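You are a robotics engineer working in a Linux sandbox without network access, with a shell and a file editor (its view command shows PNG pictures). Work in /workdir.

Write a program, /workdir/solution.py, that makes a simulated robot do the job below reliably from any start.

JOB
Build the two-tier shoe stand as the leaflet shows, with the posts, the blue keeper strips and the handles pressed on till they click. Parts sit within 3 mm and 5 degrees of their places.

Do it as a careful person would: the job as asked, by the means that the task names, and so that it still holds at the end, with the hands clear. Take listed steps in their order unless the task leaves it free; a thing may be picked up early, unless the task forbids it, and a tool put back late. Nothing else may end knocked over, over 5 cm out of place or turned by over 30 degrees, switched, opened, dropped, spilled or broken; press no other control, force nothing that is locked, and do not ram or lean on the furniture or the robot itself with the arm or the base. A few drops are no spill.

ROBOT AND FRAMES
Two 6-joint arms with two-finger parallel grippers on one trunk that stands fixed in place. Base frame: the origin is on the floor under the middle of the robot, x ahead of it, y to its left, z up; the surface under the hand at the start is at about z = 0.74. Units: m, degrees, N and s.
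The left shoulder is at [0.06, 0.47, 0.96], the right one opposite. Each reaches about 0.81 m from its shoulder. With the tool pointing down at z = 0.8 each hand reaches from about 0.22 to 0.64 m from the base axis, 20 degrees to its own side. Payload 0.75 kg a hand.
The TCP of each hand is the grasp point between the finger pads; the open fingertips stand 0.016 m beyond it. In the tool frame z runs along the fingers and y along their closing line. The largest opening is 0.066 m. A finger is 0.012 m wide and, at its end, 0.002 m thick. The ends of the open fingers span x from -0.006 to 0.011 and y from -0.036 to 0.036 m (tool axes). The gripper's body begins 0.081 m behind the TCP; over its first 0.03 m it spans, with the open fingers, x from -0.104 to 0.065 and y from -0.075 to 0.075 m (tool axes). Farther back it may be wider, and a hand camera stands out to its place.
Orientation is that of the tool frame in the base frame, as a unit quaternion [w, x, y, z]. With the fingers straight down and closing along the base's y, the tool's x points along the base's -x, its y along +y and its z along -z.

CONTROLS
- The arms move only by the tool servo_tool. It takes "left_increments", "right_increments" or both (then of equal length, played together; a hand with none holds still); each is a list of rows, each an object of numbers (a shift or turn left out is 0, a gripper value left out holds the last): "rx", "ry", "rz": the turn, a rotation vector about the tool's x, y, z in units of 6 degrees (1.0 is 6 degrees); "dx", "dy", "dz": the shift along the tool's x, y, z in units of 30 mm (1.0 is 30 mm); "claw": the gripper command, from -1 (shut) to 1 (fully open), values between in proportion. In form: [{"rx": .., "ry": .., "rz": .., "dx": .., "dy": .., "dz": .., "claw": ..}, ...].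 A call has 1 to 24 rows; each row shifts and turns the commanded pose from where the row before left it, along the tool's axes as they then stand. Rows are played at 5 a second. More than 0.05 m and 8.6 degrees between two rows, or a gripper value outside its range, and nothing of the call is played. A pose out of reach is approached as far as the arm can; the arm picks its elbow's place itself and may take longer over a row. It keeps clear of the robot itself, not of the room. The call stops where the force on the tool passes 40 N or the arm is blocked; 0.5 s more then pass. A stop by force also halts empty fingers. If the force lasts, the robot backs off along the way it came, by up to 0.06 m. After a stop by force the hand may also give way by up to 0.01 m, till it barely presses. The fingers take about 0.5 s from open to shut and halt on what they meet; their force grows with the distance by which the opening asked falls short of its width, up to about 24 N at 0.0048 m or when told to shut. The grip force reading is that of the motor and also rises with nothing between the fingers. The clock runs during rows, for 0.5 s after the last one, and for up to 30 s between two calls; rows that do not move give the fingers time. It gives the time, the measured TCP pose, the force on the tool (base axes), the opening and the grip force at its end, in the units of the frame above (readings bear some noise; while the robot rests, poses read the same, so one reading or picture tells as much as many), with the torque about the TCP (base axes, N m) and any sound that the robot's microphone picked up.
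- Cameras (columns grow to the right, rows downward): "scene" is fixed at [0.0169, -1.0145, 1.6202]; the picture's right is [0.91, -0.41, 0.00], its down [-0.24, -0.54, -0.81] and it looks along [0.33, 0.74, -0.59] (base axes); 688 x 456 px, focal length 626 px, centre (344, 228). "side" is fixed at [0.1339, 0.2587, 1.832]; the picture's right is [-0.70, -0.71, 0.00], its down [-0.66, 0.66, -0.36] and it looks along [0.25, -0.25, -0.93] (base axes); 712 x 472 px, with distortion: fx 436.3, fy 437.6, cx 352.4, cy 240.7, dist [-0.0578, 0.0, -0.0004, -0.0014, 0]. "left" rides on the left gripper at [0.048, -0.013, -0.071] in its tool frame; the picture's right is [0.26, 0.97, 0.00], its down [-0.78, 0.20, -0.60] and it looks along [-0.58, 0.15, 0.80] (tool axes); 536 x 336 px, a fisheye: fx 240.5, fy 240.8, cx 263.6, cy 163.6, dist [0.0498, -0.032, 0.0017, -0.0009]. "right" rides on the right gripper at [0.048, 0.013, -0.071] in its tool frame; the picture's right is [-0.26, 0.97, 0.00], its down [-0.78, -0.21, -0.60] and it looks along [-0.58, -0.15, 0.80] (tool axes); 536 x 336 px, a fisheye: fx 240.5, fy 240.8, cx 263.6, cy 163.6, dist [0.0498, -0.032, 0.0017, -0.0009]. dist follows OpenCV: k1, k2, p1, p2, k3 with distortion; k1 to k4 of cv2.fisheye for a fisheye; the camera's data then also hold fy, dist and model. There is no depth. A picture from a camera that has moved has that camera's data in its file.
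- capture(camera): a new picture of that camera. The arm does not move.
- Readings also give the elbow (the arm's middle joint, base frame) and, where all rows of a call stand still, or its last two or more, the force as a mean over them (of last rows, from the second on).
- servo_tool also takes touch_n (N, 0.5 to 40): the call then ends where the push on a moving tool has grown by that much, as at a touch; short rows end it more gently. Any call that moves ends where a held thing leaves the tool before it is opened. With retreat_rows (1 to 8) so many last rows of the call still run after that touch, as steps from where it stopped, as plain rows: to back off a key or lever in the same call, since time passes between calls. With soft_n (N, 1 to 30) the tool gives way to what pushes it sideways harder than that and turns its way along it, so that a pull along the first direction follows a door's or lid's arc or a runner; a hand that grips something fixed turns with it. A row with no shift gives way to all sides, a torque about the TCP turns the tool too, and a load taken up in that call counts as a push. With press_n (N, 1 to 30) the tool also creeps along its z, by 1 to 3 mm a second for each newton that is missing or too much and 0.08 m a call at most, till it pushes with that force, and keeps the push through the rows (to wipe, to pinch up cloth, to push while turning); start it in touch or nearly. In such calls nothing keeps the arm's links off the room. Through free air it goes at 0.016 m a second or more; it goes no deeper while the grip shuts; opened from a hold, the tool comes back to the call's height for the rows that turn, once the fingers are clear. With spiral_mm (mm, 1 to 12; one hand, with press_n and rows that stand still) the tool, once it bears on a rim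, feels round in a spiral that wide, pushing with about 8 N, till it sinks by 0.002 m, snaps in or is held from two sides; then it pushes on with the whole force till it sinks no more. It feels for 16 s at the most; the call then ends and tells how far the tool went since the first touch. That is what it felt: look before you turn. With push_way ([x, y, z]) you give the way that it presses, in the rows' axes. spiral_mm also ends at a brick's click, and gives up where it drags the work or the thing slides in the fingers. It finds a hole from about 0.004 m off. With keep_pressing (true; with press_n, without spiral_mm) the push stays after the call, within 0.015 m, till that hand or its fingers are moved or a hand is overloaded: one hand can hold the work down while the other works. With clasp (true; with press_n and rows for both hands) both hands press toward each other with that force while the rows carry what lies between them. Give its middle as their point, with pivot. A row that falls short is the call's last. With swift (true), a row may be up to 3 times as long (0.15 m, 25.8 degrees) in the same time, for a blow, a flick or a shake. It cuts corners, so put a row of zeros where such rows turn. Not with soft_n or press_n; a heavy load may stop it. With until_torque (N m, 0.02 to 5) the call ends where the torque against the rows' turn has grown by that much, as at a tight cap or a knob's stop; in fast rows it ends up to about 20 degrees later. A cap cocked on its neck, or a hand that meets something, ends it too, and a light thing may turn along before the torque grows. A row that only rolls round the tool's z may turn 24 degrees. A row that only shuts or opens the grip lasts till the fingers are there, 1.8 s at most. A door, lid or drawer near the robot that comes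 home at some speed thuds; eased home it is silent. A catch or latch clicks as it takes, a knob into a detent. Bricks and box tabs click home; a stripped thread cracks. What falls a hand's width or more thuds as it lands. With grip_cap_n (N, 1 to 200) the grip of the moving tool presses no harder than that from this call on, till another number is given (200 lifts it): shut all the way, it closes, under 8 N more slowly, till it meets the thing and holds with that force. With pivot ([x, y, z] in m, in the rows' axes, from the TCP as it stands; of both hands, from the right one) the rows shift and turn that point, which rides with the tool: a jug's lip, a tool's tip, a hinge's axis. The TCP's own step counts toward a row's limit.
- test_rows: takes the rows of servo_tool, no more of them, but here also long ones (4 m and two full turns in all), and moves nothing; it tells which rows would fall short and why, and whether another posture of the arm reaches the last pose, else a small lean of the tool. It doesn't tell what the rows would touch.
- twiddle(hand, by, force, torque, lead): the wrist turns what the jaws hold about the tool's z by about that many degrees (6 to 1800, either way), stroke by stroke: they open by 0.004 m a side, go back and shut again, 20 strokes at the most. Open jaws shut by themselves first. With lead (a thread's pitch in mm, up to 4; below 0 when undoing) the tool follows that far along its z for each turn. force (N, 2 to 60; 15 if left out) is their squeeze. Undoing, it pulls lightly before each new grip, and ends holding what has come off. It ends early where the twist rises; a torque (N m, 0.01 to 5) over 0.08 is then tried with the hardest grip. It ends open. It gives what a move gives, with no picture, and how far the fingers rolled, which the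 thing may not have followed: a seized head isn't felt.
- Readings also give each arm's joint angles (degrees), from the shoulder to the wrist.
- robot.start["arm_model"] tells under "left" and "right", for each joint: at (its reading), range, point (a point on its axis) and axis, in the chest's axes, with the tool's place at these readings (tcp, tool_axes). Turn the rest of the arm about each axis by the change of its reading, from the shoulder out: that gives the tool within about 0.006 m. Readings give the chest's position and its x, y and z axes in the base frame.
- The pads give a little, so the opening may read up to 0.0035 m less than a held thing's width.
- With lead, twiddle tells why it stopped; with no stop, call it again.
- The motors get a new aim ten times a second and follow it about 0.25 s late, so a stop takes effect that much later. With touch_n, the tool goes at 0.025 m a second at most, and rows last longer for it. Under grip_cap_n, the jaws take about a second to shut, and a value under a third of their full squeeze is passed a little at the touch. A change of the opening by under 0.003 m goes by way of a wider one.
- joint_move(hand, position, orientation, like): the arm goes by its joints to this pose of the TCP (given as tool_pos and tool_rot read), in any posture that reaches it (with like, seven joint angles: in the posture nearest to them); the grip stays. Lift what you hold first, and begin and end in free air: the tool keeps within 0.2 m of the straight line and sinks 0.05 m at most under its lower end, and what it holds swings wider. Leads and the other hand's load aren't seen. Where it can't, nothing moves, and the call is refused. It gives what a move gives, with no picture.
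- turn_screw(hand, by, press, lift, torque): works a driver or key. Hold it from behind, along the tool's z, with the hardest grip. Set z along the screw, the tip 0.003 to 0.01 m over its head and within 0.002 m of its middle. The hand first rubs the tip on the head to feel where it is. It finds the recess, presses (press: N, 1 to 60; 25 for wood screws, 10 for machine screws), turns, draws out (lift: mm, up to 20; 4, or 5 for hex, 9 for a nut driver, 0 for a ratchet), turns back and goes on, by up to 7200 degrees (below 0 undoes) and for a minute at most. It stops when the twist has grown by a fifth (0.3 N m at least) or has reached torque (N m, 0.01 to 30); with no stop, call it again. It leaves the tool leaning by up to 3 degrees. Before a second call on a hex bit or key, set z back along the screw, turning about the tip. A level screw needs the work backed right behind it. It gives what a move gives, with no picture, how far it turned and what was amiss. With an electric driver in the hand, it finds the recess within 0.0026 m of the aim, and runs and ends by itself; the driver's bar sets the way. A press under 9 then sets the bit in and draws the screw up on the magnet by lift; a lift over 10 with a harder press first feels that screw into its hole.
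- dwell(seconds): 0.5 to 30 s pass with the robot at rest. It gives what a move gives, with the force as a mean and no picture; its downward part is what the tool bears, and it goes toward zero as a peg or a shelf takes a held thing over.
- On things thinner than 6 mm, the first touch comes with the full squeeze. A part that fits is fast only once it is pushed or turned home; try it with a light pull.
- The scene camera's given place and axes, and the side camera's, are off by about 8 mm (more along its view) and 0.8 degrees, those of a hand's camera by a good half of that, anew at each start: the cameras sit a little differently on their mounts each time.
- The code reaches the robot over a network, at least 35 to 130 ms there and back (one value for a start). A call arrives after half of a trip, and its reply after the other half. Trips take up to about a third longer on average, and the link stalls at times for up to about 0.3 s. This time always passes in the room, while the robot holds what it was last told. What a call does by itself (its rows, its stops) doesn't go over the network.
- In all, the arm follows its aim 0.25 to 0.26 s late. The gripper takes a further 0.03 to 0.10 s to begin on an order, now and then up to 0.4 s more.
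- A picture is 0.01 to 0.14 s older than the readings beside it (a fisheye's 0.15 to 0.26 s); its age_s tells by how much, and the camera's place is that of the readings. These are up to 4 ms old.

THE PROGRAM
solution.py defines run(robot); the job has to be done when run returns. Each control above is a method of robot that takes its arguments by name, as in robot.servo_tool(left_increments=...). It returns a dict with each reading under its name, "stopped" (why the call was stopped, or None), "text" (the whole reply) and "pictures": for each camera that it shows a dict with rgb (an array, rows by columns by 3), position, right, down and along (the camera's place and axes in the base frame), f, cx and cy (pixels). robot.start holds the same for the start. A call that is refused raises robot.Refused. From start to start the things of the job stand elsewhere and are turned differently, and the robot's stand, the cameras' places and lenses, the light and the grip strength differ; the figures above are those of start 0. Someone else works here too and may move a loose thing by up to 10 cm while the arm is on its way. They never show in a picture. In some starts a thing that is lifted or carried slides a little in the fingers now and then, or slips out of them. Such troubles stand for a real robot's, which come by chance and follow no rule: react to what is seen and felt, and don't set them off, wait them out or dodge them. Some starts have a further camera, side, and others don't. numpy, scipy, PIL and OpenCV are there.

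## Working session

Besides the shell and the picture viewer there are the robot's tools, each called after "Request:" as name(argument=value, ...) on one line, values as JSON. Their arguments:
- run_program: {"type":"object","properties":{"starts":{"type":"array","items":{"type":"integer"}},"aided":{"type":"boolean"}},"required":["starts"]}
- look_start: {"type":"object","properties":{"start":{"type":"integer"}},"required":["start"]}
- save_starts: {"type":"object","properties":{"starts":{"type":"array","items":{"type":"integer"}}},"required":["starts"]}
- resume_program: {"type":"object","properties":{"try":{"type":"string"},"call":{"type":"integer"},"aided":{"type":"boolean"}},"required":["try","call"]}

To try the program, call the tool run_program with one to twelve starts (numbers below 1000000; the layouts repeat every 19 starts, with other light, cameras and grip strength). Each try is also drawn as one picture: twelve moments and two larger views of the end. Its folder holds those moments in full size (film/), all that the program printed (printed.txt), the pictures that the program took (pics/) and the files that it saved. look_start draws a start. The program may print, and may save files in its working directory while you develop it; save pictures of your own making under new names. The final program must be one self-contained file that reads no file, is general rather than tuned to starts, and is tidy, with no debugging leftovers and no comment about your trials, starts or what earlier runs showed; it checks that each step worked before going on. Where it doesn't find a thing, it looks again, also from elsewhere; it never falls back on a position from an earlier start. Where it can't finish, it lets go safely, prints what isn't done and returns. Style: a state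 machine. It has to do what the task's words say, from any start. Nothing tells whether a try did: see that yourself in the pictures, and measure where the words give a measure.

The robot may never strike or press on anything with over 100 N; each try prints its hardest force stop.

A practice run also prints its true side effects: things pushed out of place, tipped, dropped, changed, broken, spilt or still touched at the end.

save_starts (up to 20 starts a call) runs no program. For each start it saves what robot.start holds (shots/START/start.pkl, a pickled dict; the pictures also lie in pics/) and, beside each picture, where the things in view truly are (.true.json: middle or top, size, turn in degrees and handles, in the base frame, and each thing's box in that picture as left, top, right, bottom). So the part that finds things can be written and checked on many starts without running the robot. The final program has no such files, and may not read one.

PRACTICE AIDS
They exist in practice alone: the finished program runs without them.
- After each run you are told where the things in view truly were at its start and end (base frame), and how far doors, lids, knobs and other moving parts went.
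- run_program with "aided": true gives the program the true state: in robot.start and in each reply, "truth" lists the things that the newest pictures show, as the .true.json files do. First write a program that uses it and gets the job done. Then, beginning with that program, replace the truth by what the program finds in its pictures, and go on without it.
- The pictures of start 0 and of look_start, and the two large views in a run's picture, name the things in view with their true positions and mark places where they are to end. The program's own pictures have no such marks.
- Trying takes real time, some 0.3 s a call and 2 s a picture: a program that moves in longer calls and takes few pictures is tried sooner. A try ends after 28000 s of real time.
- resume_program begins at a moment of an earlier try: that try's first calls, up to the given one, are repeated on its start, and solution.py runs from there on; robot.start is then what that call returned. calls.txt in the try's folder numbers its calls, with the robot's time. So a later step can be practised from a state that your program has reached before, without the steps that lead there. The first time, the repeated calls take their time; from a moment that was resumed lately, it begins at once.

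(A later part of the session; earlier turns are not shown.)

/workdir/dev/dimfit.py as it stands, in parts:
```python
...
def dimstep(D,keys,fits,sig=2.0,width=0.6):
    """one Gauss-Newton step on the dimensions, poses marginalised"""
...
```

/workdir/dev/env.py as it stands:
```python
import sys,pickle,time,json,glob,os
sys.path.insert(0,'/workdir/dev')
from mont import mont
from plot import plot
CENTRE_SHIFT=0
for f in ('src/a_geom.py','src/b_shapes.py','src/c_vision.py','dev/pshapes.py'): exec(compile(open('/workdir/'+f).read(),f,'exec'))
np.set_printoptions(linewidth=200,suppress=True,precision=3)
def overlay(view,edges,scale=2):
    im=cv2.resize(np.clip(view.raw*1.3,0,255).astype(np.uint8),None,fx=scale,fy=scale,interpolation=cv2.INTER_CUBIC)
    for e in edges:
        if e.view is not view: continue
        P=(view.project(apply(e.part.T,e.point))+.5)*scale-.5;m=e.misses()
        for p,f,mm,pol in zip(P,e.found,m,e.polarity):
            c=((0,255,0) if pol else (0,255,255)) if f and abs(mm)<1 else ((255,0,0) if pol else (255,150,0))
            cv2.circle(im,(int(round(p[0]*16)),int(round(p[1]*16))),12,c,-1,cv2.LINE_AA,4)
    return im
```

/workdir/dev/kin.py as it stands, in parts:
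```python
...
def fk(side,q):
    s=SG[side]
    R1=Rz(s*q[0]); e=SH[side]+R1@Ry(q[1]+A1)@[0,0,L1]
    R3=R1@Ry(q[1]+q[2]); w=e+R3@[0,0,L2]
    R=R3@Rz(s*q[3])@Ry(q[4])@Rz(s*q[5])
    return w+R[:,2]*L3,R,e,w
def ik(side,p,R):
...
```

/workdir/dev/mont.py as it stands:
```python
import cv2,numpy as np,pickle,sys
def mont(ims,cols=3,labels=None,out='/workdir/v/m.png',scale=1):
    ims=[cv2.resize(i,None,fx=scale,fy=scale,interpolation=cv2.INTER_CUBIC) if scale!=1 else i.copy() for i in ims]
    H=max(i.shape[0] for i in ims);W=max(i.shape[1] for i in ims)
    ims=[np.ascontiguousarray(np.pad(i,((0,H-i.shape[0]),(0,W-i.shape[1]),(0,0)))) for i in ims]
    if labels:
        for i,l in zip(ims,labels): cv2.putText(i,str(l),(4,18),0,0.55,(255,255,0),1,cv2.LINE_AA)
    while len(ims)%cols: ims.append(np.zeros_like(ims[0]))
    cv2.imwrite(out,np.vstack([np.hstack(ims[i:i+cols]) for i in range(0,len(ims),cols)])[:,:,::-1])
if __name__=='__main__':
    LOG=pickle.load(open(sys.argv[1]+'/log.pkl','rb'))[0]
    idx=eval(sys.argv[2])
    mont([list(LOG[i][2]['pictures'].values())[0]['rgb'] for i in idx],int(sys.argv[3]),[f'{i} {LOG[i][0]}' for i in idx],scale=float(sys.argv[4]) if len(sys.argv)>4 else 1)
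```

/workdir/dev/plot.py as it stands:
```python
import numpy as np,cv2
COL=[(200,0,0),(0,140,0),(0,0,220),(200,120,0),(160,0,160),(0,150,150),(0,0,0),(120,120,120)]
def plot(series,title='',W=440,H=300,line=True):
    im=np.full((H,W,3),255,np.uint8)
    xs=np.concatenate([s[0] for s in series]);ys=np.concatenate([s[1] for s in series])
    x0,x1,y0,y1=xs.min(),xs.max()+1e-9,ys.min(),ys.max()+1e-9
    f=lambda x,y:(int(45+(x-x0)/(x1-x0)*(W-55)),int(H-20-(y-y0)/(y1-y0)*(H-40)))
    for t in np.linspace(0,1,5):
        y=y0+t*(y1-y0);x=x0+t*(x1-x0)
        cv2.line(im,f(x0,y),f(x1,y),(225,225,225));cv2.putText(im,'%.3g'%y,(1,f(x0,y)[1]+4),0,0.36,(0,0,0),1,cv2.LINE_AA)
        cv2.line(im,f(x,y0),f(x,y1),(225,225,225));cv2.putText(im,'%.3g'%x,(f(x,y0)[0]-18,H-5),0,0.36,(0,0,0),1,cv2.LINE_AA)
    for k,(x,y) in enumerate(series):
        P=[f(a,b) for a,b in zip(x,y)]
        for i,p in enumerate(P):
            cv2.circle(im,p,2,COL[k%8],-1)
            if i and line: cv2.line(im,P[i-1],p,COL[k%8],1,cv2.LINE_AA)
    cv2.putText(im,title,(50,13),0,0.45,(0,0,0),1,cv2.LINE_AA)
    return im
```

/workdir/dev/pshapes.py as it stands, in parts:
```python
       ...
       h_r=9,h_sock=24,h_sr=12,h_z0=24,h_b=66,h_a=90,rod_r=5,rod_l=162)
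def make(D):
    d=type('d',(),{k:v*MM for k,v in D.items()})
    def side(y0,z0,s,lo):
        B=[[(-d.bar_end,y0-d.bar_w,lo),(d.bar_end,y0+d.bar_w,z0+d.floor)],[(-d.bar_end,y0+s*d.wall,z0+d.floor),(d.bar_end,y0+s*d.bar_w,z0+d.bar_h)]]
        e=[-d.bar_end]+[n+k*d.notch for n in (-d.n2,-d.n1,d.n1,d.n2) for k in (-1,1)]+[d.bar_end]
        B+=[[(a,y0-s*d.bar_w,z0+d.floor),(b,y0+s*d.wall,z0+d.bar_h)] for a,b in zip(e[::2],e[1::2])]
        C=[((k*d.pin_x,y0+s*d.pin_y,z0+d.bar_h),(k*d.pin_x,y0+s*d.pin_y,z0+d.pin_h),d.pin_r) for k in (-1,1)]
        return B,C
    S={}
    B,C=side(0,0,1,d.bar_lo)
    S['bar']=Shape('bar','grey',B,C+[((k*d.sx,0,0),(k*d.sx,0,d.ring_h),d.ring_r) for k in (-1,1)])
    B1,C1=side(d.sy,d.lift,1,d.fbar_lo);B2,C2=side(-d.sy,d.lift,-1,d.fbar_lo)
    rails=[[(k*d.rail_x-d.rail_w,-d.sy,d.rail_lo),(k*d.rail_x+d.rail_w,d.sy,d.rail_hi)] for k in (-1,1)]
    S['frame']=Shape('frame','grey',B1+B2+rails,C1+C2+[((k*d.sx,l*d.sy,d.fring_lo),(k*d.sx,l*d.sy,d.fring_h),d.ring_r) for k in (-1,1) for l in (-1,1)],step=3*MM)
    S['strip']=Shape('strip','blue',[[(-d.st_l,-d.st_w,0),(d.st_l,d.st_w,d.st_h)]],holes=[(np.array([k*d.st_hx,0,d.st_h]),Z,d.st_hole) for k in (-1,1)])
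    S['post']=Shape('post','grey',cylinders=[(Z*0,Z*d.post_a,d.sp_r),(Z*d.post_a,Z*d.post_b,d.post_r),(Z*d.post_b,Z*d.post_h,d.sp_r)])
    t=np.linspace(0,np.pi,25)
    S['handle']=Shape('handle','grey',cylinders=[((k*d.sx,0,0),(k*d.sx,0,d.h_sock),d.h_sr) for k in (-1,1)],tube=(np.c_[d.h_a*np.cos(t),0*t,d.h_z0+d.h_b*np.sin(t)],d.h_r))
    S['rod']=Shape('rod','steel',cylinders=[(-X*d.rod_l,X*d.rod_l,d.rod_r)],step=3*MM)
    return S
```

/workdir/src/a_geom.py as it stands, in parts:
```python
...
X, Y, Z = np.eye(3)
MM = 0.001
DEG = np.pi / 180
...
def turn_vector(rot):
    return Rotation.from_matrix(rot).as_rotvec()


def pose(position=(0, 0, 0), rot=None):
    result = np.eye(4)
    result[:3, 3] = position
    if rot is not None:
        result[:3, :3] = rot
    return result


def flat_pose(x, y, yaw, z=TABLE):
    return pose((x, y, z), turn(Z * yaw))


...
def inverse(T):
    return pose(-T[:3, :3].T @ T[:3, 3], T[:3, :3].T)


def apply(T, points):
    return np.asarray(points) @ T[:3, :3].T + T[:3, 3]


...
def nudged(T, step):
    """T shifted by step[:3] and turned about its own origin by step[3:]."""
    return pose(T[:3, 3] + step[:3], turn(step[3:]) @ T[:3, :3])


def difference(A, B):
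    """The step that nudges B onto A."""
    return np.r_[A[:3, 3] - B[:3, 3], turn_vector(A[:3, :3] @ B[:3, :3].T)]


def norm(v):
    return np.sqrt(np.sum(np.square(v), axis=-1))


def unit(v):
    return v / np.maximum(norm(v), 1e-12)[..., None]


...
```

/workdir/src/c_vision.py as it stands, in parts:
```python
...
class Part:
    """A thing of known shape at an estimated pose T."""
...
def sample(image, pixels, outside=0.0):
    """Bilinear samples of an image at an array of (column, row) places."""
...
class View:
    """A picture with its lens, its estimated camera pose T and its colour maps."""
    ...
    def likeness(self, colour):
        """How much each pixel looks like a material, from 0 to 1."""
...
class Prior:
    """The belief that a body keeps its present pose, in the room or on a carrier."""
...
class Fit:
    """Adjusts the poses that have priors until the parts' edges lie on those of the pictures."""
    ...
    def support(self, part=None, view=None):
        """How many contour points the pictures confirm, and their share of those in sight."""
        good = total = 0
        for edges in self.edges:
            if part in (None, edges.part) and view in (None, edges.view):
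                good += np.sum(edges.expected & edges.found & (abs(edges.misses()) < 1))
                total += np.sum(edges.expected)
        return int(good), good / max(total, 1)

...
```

View /workdir/v/m.png

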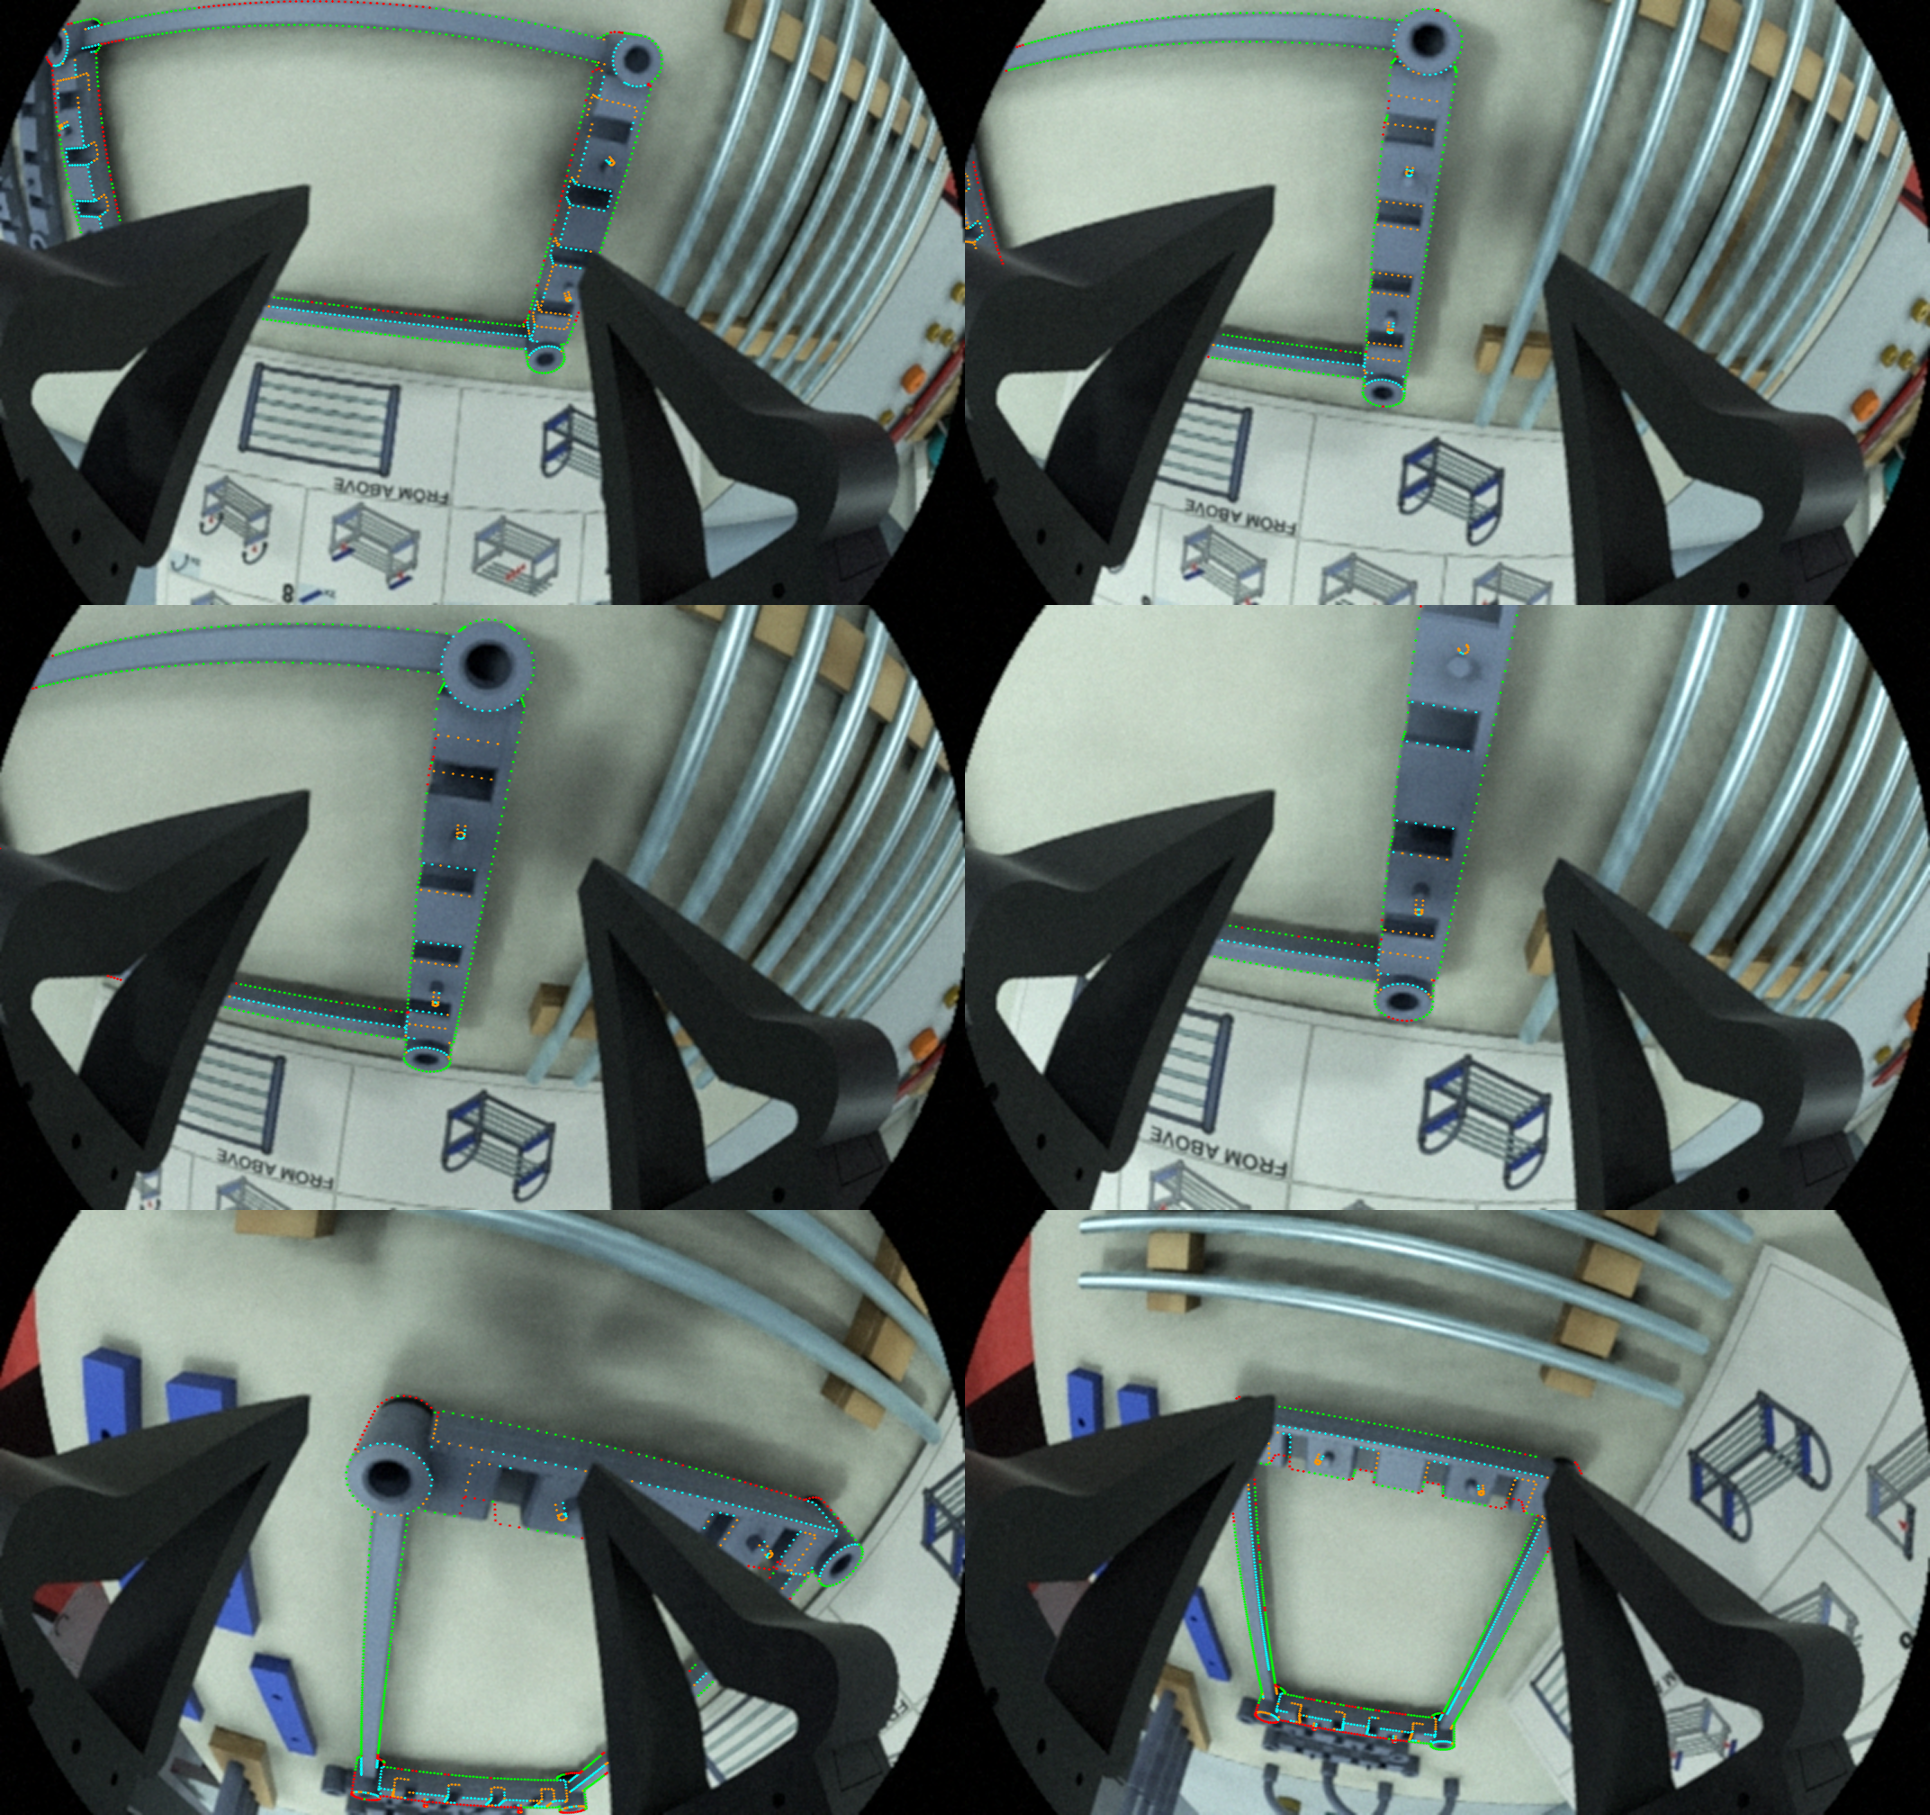

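```bash
cd /workdir/dev; sed -i 's/return int(good), good \/ max(total, 1)/return int(good), float(good \/ max(total, 1))/' ../src/c_vision.py; cat > /tmp/a.py <<'EOF'
exec(open('/workdir/dev/env.py').read());exec(open('/workdir/dev/dimfit.py').read())
D.update(rail_w=6,bar_w=12,pin_h=28,bar_h=18,floor=8,fring_h=32,rail_lo=10,rail_hi=20,fbar_lo=9,fring_lo=6)
LOG,MOV=pickle.load(open('/workdir/runs/003_start0/log.pkl','rb'))
views=[View(LOG[i][2]['pictures']['left']) for i in (3,5,6,9,8,13,4,11,7,10,12,14)]
T0=[v.T for v in views]
keys='ring_r bar_w bar_h wall floor notch n1 n2 pin_x pin_y pin_r pin_h fbar_lo rail_x rail_w rail_lo rail_hi sy'.split()
for it in range(14):
    S=make(D);fr=Part(S['frame'],flat_pose(0.525,0.042,3*DEG))
    fits=[]
    for v,T in zip(views,T0):
        cur=v.T;v.T=nudged(T,np.array(([-.002,.008] if T[0,2]>.4 else [.009,.004])+[-.005,-.7*DEG,-.6*DEG,-2.7*DEG]));p=Prior(v,[.002]*3+[.01]*3)
        if it>2: v.T=cur
        fits.append(Fit([(v,fr)],[p],[],(8,4,4) if it<3 else (4,4) if it<9 else (3,2)))
    D,sd=dimstep(D,keys,fits,width=2 if it<6 else 1 if it<9 else .5)
    if it==13: print([round(f.support()[1],2) for f in fits])
print(' '.join(f'{k}={D[k]:.2f}({sd[k]:.2f})' for k in keys))
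for v,T in zip(views,T0): print(difference(v.T,T)/[MM,MM,MM,DEG,DEG,DEG])
O=[overlay(v,f.edges,5) for v,f in zip(views,fits)]
def c(i,x,y,w=170,h=110): return O[i][5*y:5*(y+h),5*x:5*(x+w)]
mont([c(0,0,0),c(1,140,0),c(2,190,0),c(3,110,90),c(4,165,95),c(5,366,25)],2)
EOF
python3 /tmp/a.py
```

```text
[0.78, 0.98, 0.94, 0.7, 0.62, 0.74, 0.92, 0.76, 0.88, 0.58, 0.75, 0.84]
ring_r=11.79(0.06) bar_w=12.01(0.04) bar_h=16.39(0.14) wall=7.97(0.18) floor=5.39(0.33) notch=5.66(0.07) n1=18.10(0.09) n2=53.90(0.13) pin_x=36.01(0.20) pin_y=0.07(0.24) pin_r=2.82(0.15) pin_h=23.51(0.26) fbar_lo=6.80(0.22) rail_x=89.80(0.09) rail_w=5.77(0.03) rail_lo=7.89(0.17) rail_hi=17.64(0.14) sy=155.09(0.25)
[-3.007  8.207 -3.932 -0.953 -0.511 -2.754]
[-2.074  7.787 -4.84  -0.721 -0.672 -2.668]
[-1.584  7.95  -4.953 -0.74  -0.514 -2.616]
[ 9.28   3.185 -5.26  -0.887 -0.599 -2.644]
[ 8.748  3.416 -4.959 -0.866 -0.598 -2.489]
[ 8.816  3.282 -4.924 -0.992 -0.378 -2.67 ]
[-3.582  7.807 -5.601 -0.653 -1.032 -2.706]
[ 8.929  3.667 -6.186 -0.91  -0.755 -2.61 ]
[-2.162  7.697 -4.892 -0.658 -0.695 -2.684]
[ 9.56   3.748 -5.051 -0.491 -1.297 -2.298]
[ 8.837  3.81  -4.1   -1.021 -0.234 -2.685]
[-2.158  8.05  -4.44  -0.909 -0.344 -2.582]
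```

View /workdir/v/m.png

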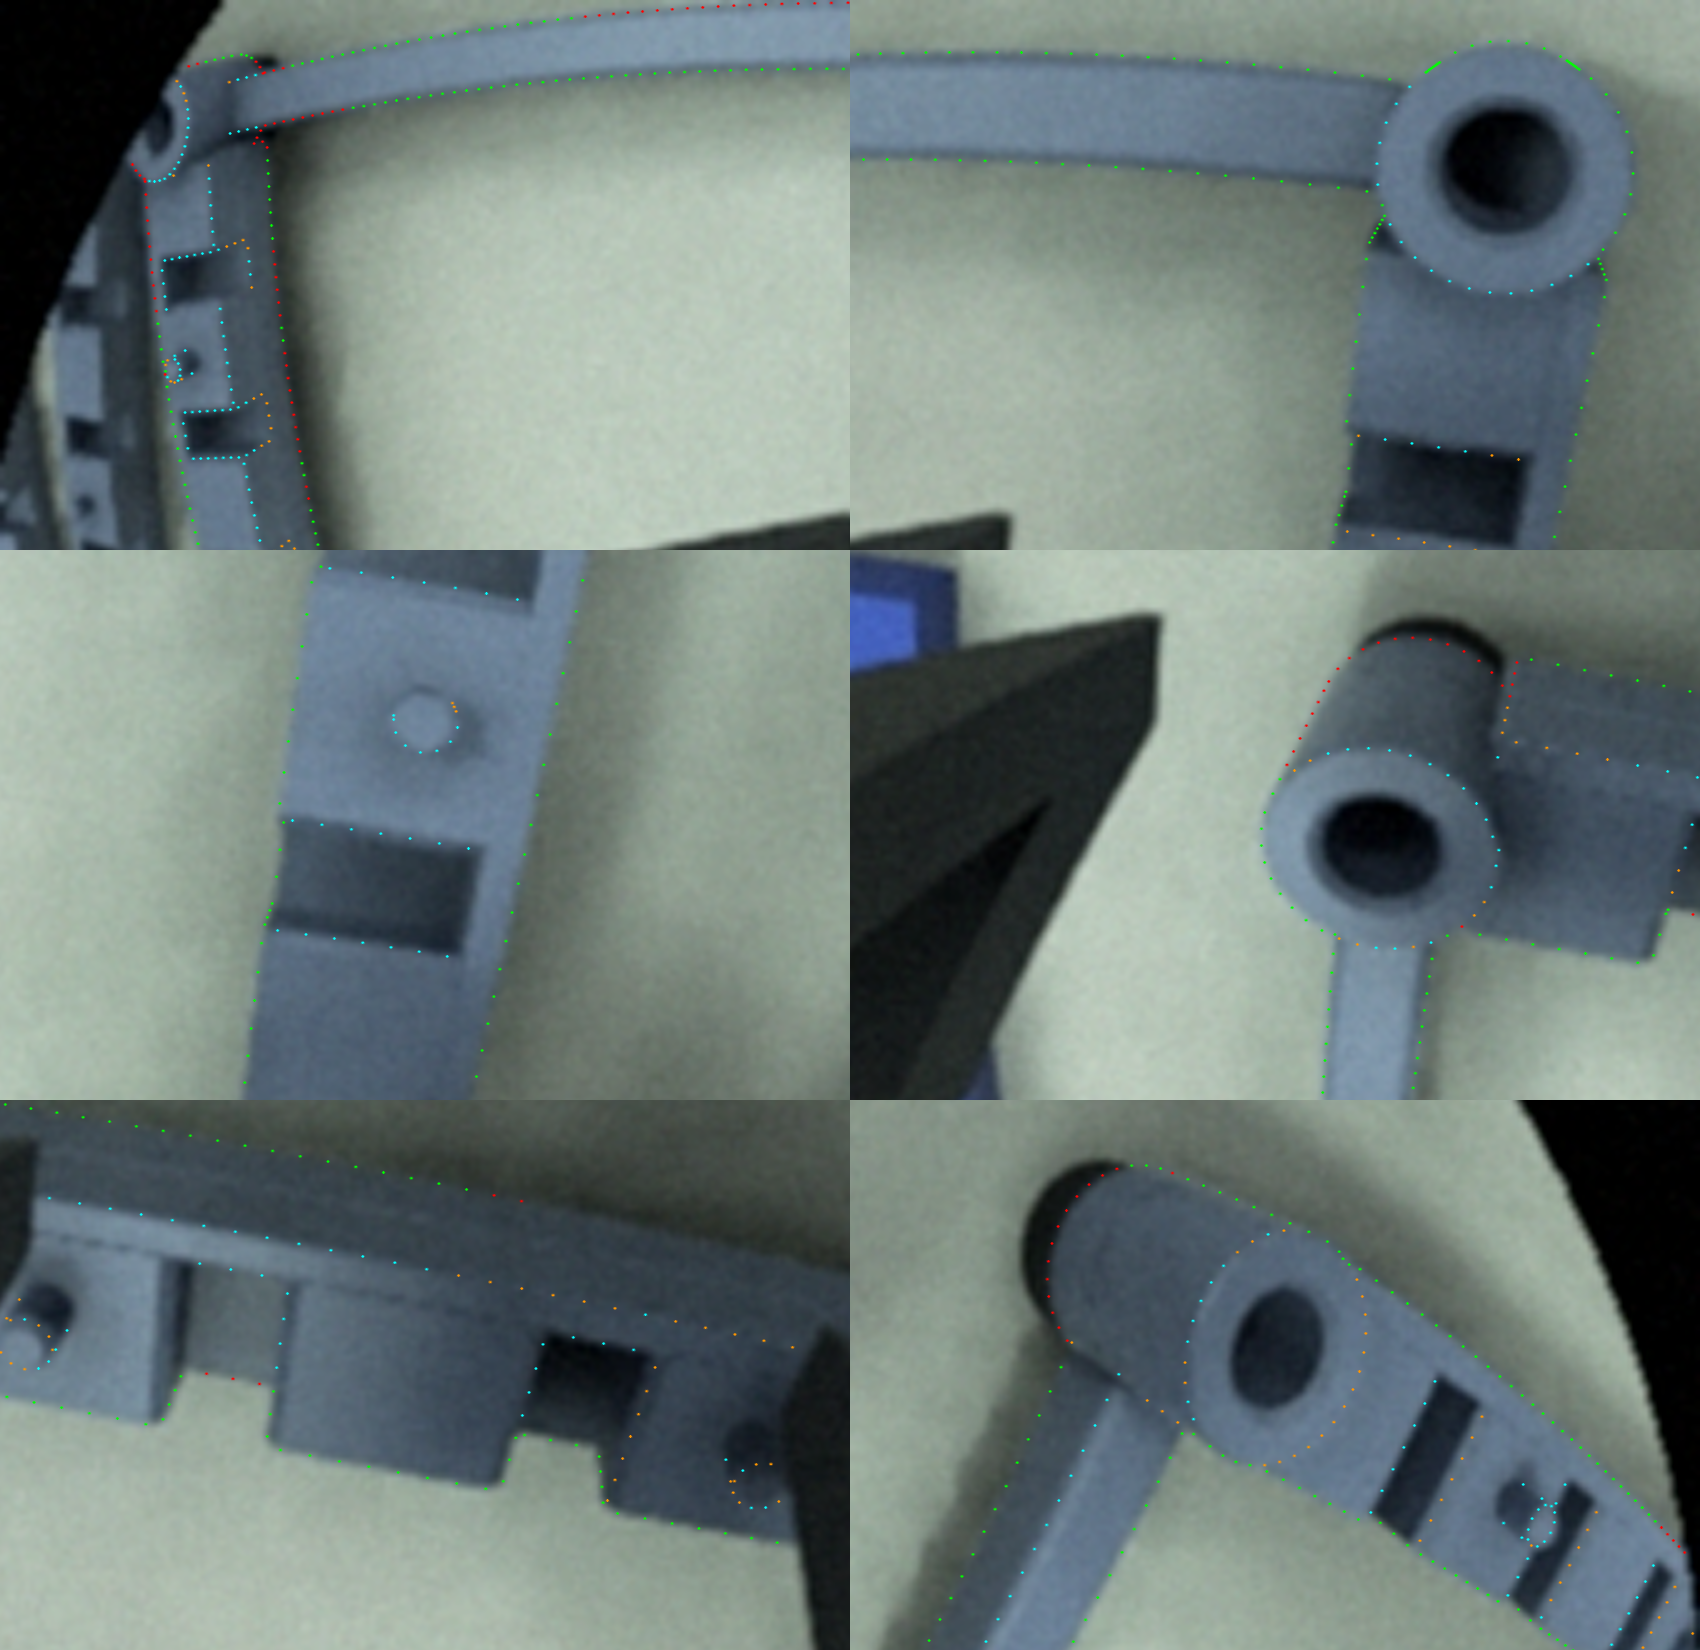

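```bash
cd /workdir/dev; python3 - <<'EOF'
import re
s=open('pshapes.py').read()
s=s.replace("def make(D):","D.update(ring_r=11.6,bar_w=12,bar_h=21,wall=8,floor=10,notch=5.7,pin_r=2.7,pin_h=28,lift=10,fring_h=36.5,ring_h=26.5,fring_lo=10,fbar_lo=11,bar_lo=1,rail_w=5.6,rail_lo=12.4,rail_hi=22,bar_end=82)\ndef make(D):")
open('pshapes.py','w').write(s)
EOF
cat > /tmp/a.py <<'EOF'
exec(open('/workdir/dev/env.py').read())
ims=[]
def prof(im,p0,p1,n=30):
    p0,p1=np.array(p0,float),np.array(p1,float);t=unit(p1-p0);nn=np.array([t[1],-t[0]])
    o=np.arange(-8,8.1,0.5)
    L=np.linspace(p0,p1,n)[:,None]+o[:,None]*nn
    return o,sample(im,L).mean(0)
for s in (0,13,10,1):
    LOG,MOV=pickle.load(open(f'/workdir/runs/004_start{s}/log.pkl','rb'))
    for side,i in (('left',-18),('right',-8)):
        v=View(LOG[i][2]['pictures'][side])
        m=(v.likeness('blue')>.5).astype(np.uint8)
        cs=max(cv2.findContours(m,cv2.RETR_EXTERNAL,cv2.CHAIN_APPROX_NONE)[0],key=cv2.contourArea)[:,0].astype(float)
        from scipy.ndimage import gaussian_filter1d as g1
        c=g1(cs,2,axis=0,mode='wrap');t=unit(np.roll(c,-1,0)-np.roll(c,1,0));nn=t[:,::-1]*[-1,1]
        k=nn[:,1]>0.8
        o=np.arange(-8,8.1,0.5);P=sample(v.raw,c[k][:,None]+o[:,None]*nn[k][:,None]).mean(0)
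        Yl=P@[.299,.587,.114];nz=lambda a:(a-a[:3].mean())/(a[-3:].mean()-a[:3].mean())
        ims.append(plot([(o,nz(Yl)),(o,nz(P[:,2]-Yl)),(o,nz(P[:,0]))],f'{s} {side} Y(red) Cb(green) R(blue)',W=400,H=260))
mont(ims,4)
EOF
python3 /tmp/a.py
```

```text
(no output)
```

View /workdir/v/m.png

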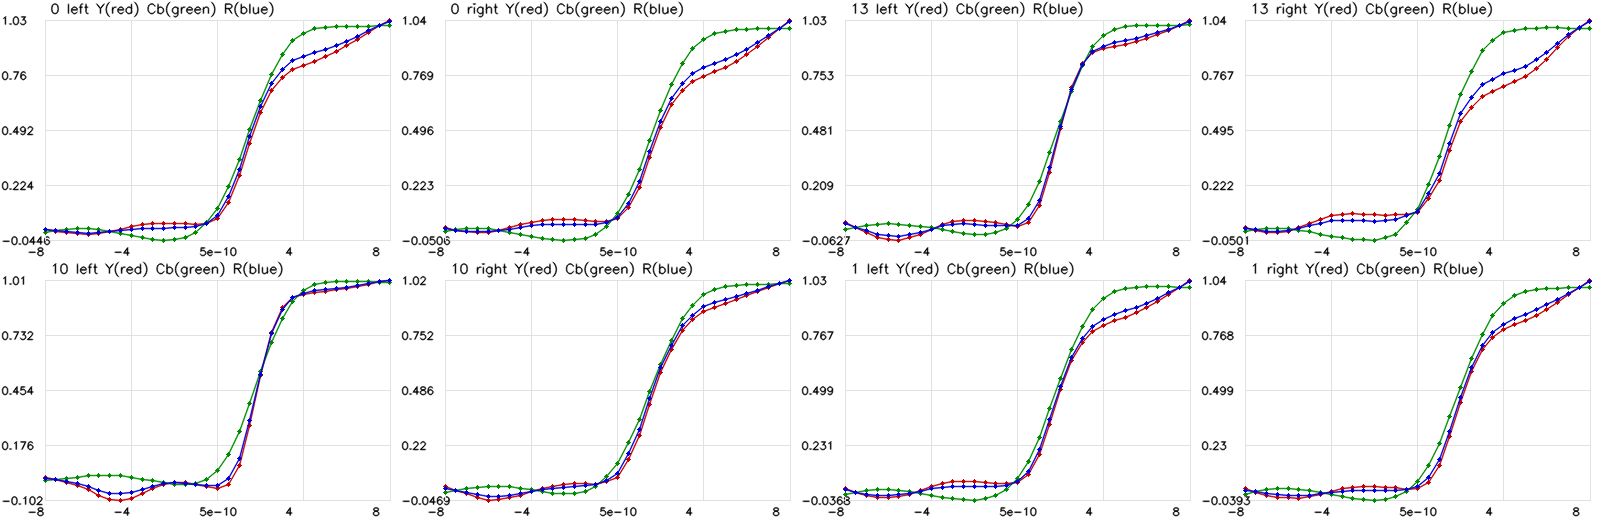

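```bash
cd /workdir/dev; cat > /tmp/a.py <<'EOF'
import sys; sys.path.insert(0,'/workdir/dev')
from kin import *; from plot import plot; from mont import mont
import pickle
rows=[]
for r in ('003_start0','004_start0','004_start1','004_start10','004_start13'):
    LOG,MOV=pickle.load(open(f'/workdir/runs/{r}/log.pkl','rb'))
    last={}
    for side,p,R,d in MOV:
        if side in last and np.linalg.norm(p-last[side][0])>0.04:
            p0,R0=last[side];rv=Rot.from_matrix(R0.T@R).as_rotvec()
            qs=[ik(side,p0+(p-p0)*t,R0@Rot.from_rotvec(rv*t).as_matrix()) for t in (0.5,0.9,1)]
            if any(q is None for q in qs): continue
            q=qs[-1];qm=np.array(d[side+'_joint angles'])[[0,1,3,4,5,6]]
            dr=np.where((abs(qs[2]-qs[0])>3)&(np.sign(qs[2]-qs[0])==np.sign(qs[2]-qs[1])),np.sign(qs[2]-qs[0]),0)
            t,Rm,e,w=fk(side,qm)
            def U(q):
                t,Rm,e,w=fk(side,q);return 9.81*(1.0*e[2]+0.5*w[2]+1.2*(w[2]+Rm[2,2]*0.075))
            g=np.array([-(U(qm+np.eye(6)[j]*.01)-U(qm))/np.radians(.01) for j in range(6)])
            if abs(qm-q).max()<5: rows.append((dr,qm-q,g))
        last[side]=(p,R)
dr,e,g=map(np.array,zip(*rows))
mont([plot([(g[dr[:,j]==s,j],e[dr[:,j]==s,j]) for s in (1,-1)],f'err vs gravity J{j} red:+',line=False) for j in range(6)],3)
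for j in range(6):
    print(j,[(np.polyfit(g[dr[:,j]==s,j],e[dr[:,j]==s,j],1 if j in (1,2,3,4) else 0).round(3)) for s in (1,-1)])
EOF
python3 /tmp/a.py
```

```text
0 [array([-0.306]), array([-0.013])]
1 [array([ 0.038, -0.719]), array([0.189, 0.02 ])]
2 [array([ 0.146, -0.939]), array([0.095, 0.021])]
3 [array([-0.239,  0.015]), array([9.719, 0.285])]
4 [array([-0.73 , -0.352]), array([-0.426,  0.314])]
5 [array([-0.35]), array([-0.023])]
```

View /workdir/v/m.png

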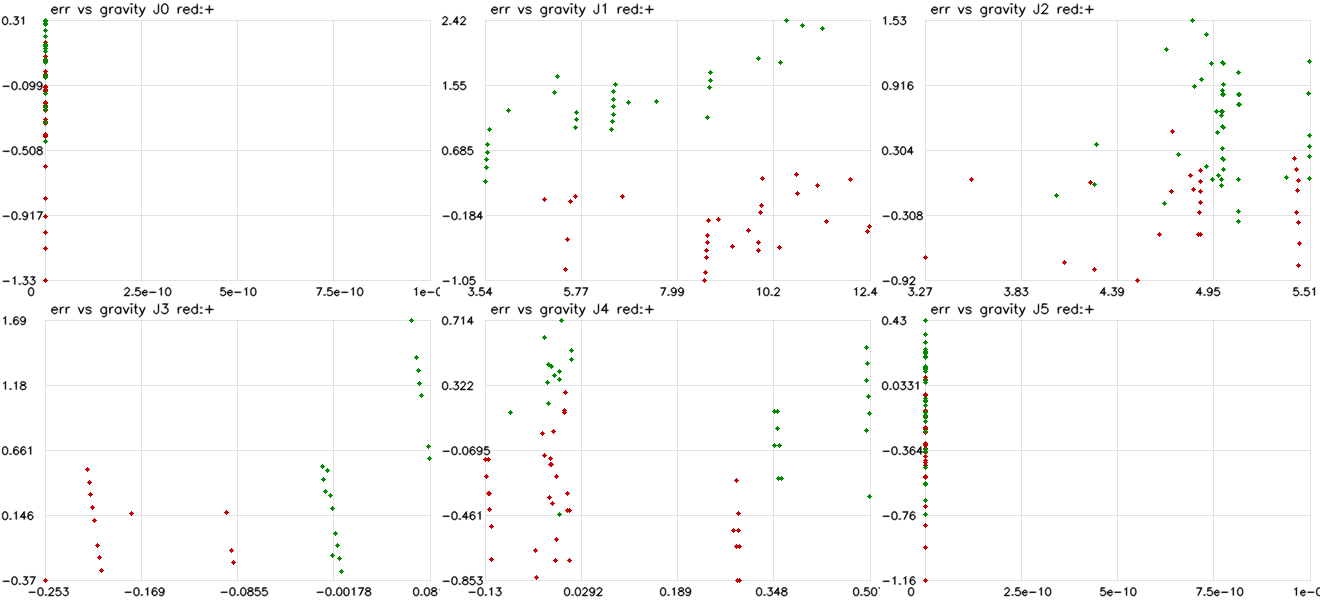

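```bash
cd /workdir; cat > src/d_kin.py <<'EOF'
# ---------------------------------------------------------------- kinematics

UPPER_ARM, FOREARM, HAND = 0.30585, 0.3, 0.1998
ELBOW_CRANK = 11.227 * DEG
JOINT_LOW = np.array([-110, -60, 31, -115, 15, -168]) * DEG
JOINT_HIGH = np.array([110, 67, 160, 115, 122, 168]) * DEG


def spin(axis, angles):
    """Rotations about one coordinate axis by an array of angles."""
    i, j = (axis + 1) % 3, (axis + 2) % 3
    rot = np.zeros(np.shape(angles) + (3, 3))
    rot[..., axis, axis] = 1
    rot[..., i, i] = rot[..., j, j] = np.cos(angles)
    rot[..., j, i] = np.sin(angles)
    rot[..., i, j] = -rot[..., j, i]
    return rot


def forward(shoulder, q):
    """Tool poses and elbow places for joint angles; all rolls count anticlockwise."""
    heading = spin(2, q[..., 0])
    elbow = shoulder + UPPER_ARM * (heading @ spin(1, q[..., 1] + ELBOW_CRANK))[..., 2]
    forearm = heading @ spin(1, q[..., 1] + q[..., 2])
    T = np.zeros(q.shape[:-1] + (4, 4))
    T[..., :3, :3] = forearm @ spin(2, q[..., 3]) @ spin(1, q[..., 4]) @ spin(2, q[..., 5])
    T[..., :3, 3] = elbow + FOREARM * forearm[..., 2] + HAND * T[..., :3, 2]
    T[..., 3, 3] = 1
    return T, elbow


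def backward(shoulder, T):
    """Joint angles for tool poses; a pose out of reach gives a stretched arm."""
    wrist = T[..., :3, 3] - HAND * T[..., :3, 2] - shoulder
    span = np.clip(norm(wrist), 0.05, UPPER_ARM + FOREARM - 1e-6)
    heading = np.arctan2(wrist[..., 1], wrist[..., 0])
    bend = np.arccos((span ** 2 - UPPER_ARM ** 2 - FOREARM ** 2) / (2 * UPPER_ARM * FOREARM))
    lean = np.arctan2(norm(wrist[..., :2]), wrist[..., 2])
    lean = lean - np.arccos((span ** 2 + UPPER_ARM ** 2 - FOREARM ** 2) / (2 * UPPER_ARM * span))
    rest = np.swapaxes(spin(2, heading) @ spin(1, lean + bend), -1, -2) @ T[..., :3, :3]
    return np.stack([heading, lean - ELBOW_CRANK, bend + ELBOW_CRANK,
                     np.arctan2(rest[..., 1, 2], rest[..., 0, 2]), np.arccos(np.clip(rest[..., 2, 2], -1, 1)),
                     np.arctan2(rest[..., 2, 1], -rest[..., 2, 0])], axis=-1)


def within_range(q):
    return ((q > JOINT_LOW) & (q < JOINT_HIGH)).all(-1)


def jacobian(q):
    """The tool's nudge for each radian of each joint."""
    T = forward(0 * X, q + np.vstack([np.zeros(6), np.eye(6) * 1e-6]))[0]
    rate = (T[1:] - T[0]) / 1e-6
    swirl = rate[:, :3, :3] @ T[0, :3, :3].T
    return np.c_[rate[:, :3, 3], swirl[:, 2, 1], swirl[:, 0, 2], swirl[:, 1, 0]].T


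def tool_axes(heading, lean, roll=0.0):
    """The tool pointing down, leant out toward a heading and rolled about itself."""
    return spin(2, heading) @ spin(1, np.pi - lean) @ spin(2, roll)


EOF
cat src/a_geom.py src/d_kin.py > solution.py; cat >> solution.py <<'EOF'
import pickle
LOG=[];MOV=[]
class Arm:
    def __init__(s,robot,side):
        s.r=robot;s.side=side;s.sg=1 if side=='right' else -1;s.sh=np.array([.06,-.47*s.sg,.96]);s.last=robot.start
    def q(s): return np.array(s.last[s.side+'_joint angles'])[[0,1,3,4,5,6]]*[s.sg,1,1,s.sg,1,s.sg]*DEG
    def log(s,tag): MOV.append((s.side,tag,s.qc.copy(),{k:v for k,v in s.last.items() if k not in('pictures','truth')}))
    def sync(s,q):
        T=forward(s.sh,q)[0];x,y,z,w=Rotation.from_matrix(T[:3,:3]).as_quat()
        s.last=s.r.joint_move(hand=s.side,position=T[:3,3].tolist(),orientation=[float(v) for v in (w,x,y,z)]);s.qc=q.copy();s.log('sync')
    def go(s,q,tag='',n=1,hold=0,claw=None):
        while 1:
            T=forward(s.sh,np.linspace(s.qc,q,n+1))[0];D=[inverse(a)@b for a,b in zip(T,T[1:])]
            V=np.array([np.r_[d[:3,3]/.03,turn_vector(d[:3,:3])/6/DEG] for d in D])
            if norm(V[:,:3]).max()<1.2 and norm(V[:,3:]).max()<1.4: break
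            n+=1
        rows=[dict(zip('dx dy dz rx ry rz'.split(),v.tolist())) for v in V]+[{'dx':0.}]*hold
        if claw is not None: rows[0]['claw']=claw
        for i in range(0,len(rows),24): s.last=s.r.servo_tool(**{s.side+'_increments':rows[i:i+24]})
        s.qc=q.copy();s.log(tag)
    def snap(s,tag=''): LOG.append((tag,s.side,s.r.capture(camera=s.side),s.last,len(MOV)))
def run(robot):
    L=Arm(robot,'left');R=Arm(robot,'right')
    fc=np.array(robot.start['truth'][0]['centre']);rng=np.random.default_rng(int(fc[0]*1e4+fc[1]*1e3))
    home=lambda A:backward(A.sh,pose((.3,-.45*A.sg,1.1),tool_axes(0,0)))
    for A in (L,R): A.sync(A.q());A.go(home(A))
    for A in (L,R):
        k=0
        while k<22:
            p=np.array([rng.uniform(.25,.58),-A.sg*rng.uniform(-.02,.4),rng.uniform(.83,1.08)])
            T=pose(p,tool_axes(A.sg*rng.uniform(-.3,1.7),rng.uniform(0,.9),rng.uniform(-np.pi,np.pi)));q=backward(A.sh,T)
            if not within_range(q): continue
            if unit(fc-apply(T,[.048,0,-.071]))@T[:3,:3]@unit(np.array([-.3,-.15*A.sg,.95]))<0.86: continue
            Ts=forward(A.sh,np.linspace(A.qc,q,20))[0]
            P=np.vstack([apply(t,[[0,.04,.02],[0,-.04,.02],[-.11,0,-.09],[.07,0,-.08],[0,.08,-.08],[0,-.08,-.08],[0,0,-.2]]) for t in Ts])
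            if (P[:,2]<np.where(P[:,1]<fc[1]-.12,.985,.83)).any() or (P[:,0]>fc[0]+.09+.4*(P[:,2]-.76)).any(): continue
            k+=1
            A.go(q,'big',hold=2);A.snap('cal')
            if k%4==0:
                A.sync(q)
            if k%5==0:
                for j in range(3): A.go(q+rng.choice([-1,1],6)*rng.uniform(.7,1,6)*np.array([1,2.5,2,1,1,1])*DEG,'small',n=4,hold=2);A.snap('small')
        A.go(backward(A.sh,pose((.3,-.3*A.sg,1.1),tool_axes(0,0))));A.go(home(A))
    L.go(backward(L.sh,pose((.33,.08,1.07),tool_axes(-80*DEG,55*DEG))))
    for yaw,cl in ((-90,1),(-45,1),(0,1),(90,1),(180,1),(90,-1)):
        R.go(backward(R.sh,pose((.33,-.13,1.02),tool_axes(yaw*DEG,0))),hold=5,claw=cl);L.last=R.last;L.snap('grip')
    R.go(home(R));L.go(home(L))
    for cl in (-1,-.7,-.3,.2,1):
        for A in (L,R): A.go(A.qc,hold=5,claw=cl);A.snap('claw')
    pickle.dump((LOG,MOV),open('log.pkl','wb'))
EOF
```

```text
(no output)
```

Request:
run_program(starts=[10,13,2], aided=true)

```text
start 10: the program ran to its end; ended at 284 s after 191 calls; force stops 0; side effects: none; picture: runs/005_start10/film.png
truly, at the start (base frame, m): stand base frame middle [0.63, 0.104, 0.759], turned -97.0 degrees; steel rod middle [0.53, 0.546, 0.757], turned -1.0 degrees; steel rod middle [0.529, 0.515, 0.757], turned -1.0 degrees; steel rod middle [0.529, 0.484, 0.757], turned -1.0 degrees; steel rod middle [0.529, 0.453, 0.757], turned -1.0 degrees; steel rod middle [0.529, 0.422, 0.757], turned -1.0 degrees; steel rod middle [0.528, 0.391, 0.757], turned -1.0 degrees; steel rod middle [0.528, 0.36, 0.757], turned -1.0 degrees; steel rod middle [0.528, 0.329, 0.757], turned -1.0 degrees; notched side bar middle [0.639, -0.108, 0.754], turned -92.0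 degrees; notched side bar middle [0.63, -0.187, 0.754], turned -90.0 degrees; corner post middle [0.431, -0.154, 0.838], turned 78.0 degrees; corner post middle [0.42, -0.208, 0.838], turned 78.0 degrees; corner post middle [0.409, -0.262, 0.838], turned 78.0 degrees; corner post middle [0.397, -0.315, 0.838], turned 78.0 degrees; arched handle middle [0.608, -0.253, 0.789], turned -80.0 degrees
truly, at the end (base frame, m): stand base frame middle [0.63, 0.104, 0.759], turned -97.0 degrees; steel rod middle [0.53, 0.546, 0.757], turned -1.0 degrees; steel rod middle [0.529, 0.515, 0.757], turned -1.0 degrees; steel rod middle [0.529, 0.484, 0.757], turned -1.0 degrees; steel rod middle [0.529, 0.453, 0.757], turned -1.0 degrees; steel rod middle [0.529, 0.422, 0.757], turned -1.0 degrees; steel rod middle [0.528, 0.391, 0.757], turned -1.0 degrees; steel rod middle [0.528, 0.36, 0.757], turned -1.0 degrees; steel rod middle [0.528, 0.329, 0.757], turned -1.0 degrees; notched side bar middle [0.639, -0.108, 0.754], turned -92.0 degrees; notched side bar middle [0.63, -0.187, 0.754], turned -90.0 degrees; corner post middle [0.431, -0.154, 0.838], turned 78.0 degrees; corner post middle [0.42, -0.208, 0.838], turned 78.0 degrees; corner post middle [0.409, -0.262, 0.838], turned 78.0 degrees; corner post middle [0.397, -0.315, 0.838], turned 78.0 degrees; arched handle middle [0.608, -0.253, 0.789], turned -80.0 degrees

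start 13: the program ran to its end; ended at 324 s after 201 calls; force stops 0; side effects: none; picture: runs/005_start13/film.png
truly, at the start (base frame, m): stand base frame middle [0.522, -0.067, 0.759], turned -95.0 degrees; steel rod middle [0.449, 0.375, 0.757], turned 4.0 degrees; steel rod middle [0.451, 0.344, 0.757], turned 4.0 degrees; steel rod middle [0.454, 0.314, 0.757], turned 4.0 degrees; steel rod middle [0.456, 0.283, 0.757], turned 4.0 degrees; steel rod middle [0.458, 0.252, 0.757], turned 4.0 degrees; steel rod middle [0.46, 0.221, 0.757], turned 4.0 degrees; steel rod middle [0.462, 0.19, 0.757], turned 4.0 degrees; steel rod middle [0.464, 0.159, 0.757], turned 4.0 degrees; notched side bar middle [0.515, -0.284, 0.754], turned -88.0 degrees; notched side bar middle [0.546, -0.339, 0.754], turned -87.0 degrees; corner post middle [0.33, -0.281, 0.838], turned 81.0 degrees; corner post middle [0.322, -0.336, 0.838], turned 81.0 degrees; corner post middle [0.314, -0.39, 0.838], turned 81.0 degrees; corner post middle [0.305, -0.444, 0.838], turned 81.0 degrees; arched handle middle [0.532, -0.406, 0.789], turned -96.0 degrees
truly, at the end (base frame, m): stand base frame middle [0.522, -0.067, 0.759], turned -95.0 degrees; steel rod middle [0.449, 0.375, 0.757], turned 4.0 degrees; steel rod middle [0.451, 0.344, 0.757], turned 4.0 degrees; steel rod middle [0.454, 0.314, 0.757], turned 4.0 degrees; steel rod middle [0.456, 0.283, 0.757], turned 4.0 degrees; steel rod middle [0.458, 0.252, 0.757], turned 4.0 degrees; steel rod middle [0.46, 0.221, 0.757], turned 4.0 degrees; steel rod middle [0.462, 0.19, 0.757], turned 4.0 degrees; steel rod middle [0.464, 0.159, 0.757], turned 4.0 degrees; notched side bar middle [0.515, -0.284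, 0.754], turned -88.0 degrees; notched side bar middle [0.546, -0.339, 0.754], turned -87.0 degrees; corner post middle [0.33, -0.281, 0.838], turned 81.0 degrees; corner post middle [0.322, -0.336, 0.838], turned 81.0 degrees; corner post middle [0.314, -0.39, 0.838], turned 81.0 degrees; corner post middle [0.305, -0.444, 0.838], turned 81.0 degrees; arched handle middle [0.532, -0.406, 0.789], turned -96.0 degrees

start 2: the simulator could not run this start; take another
```

```bash
cd /workdir; python3 dev/mont.py runs/005_start10 "range(-16,-10)" 3 1.2
```

```text
(no output)
```

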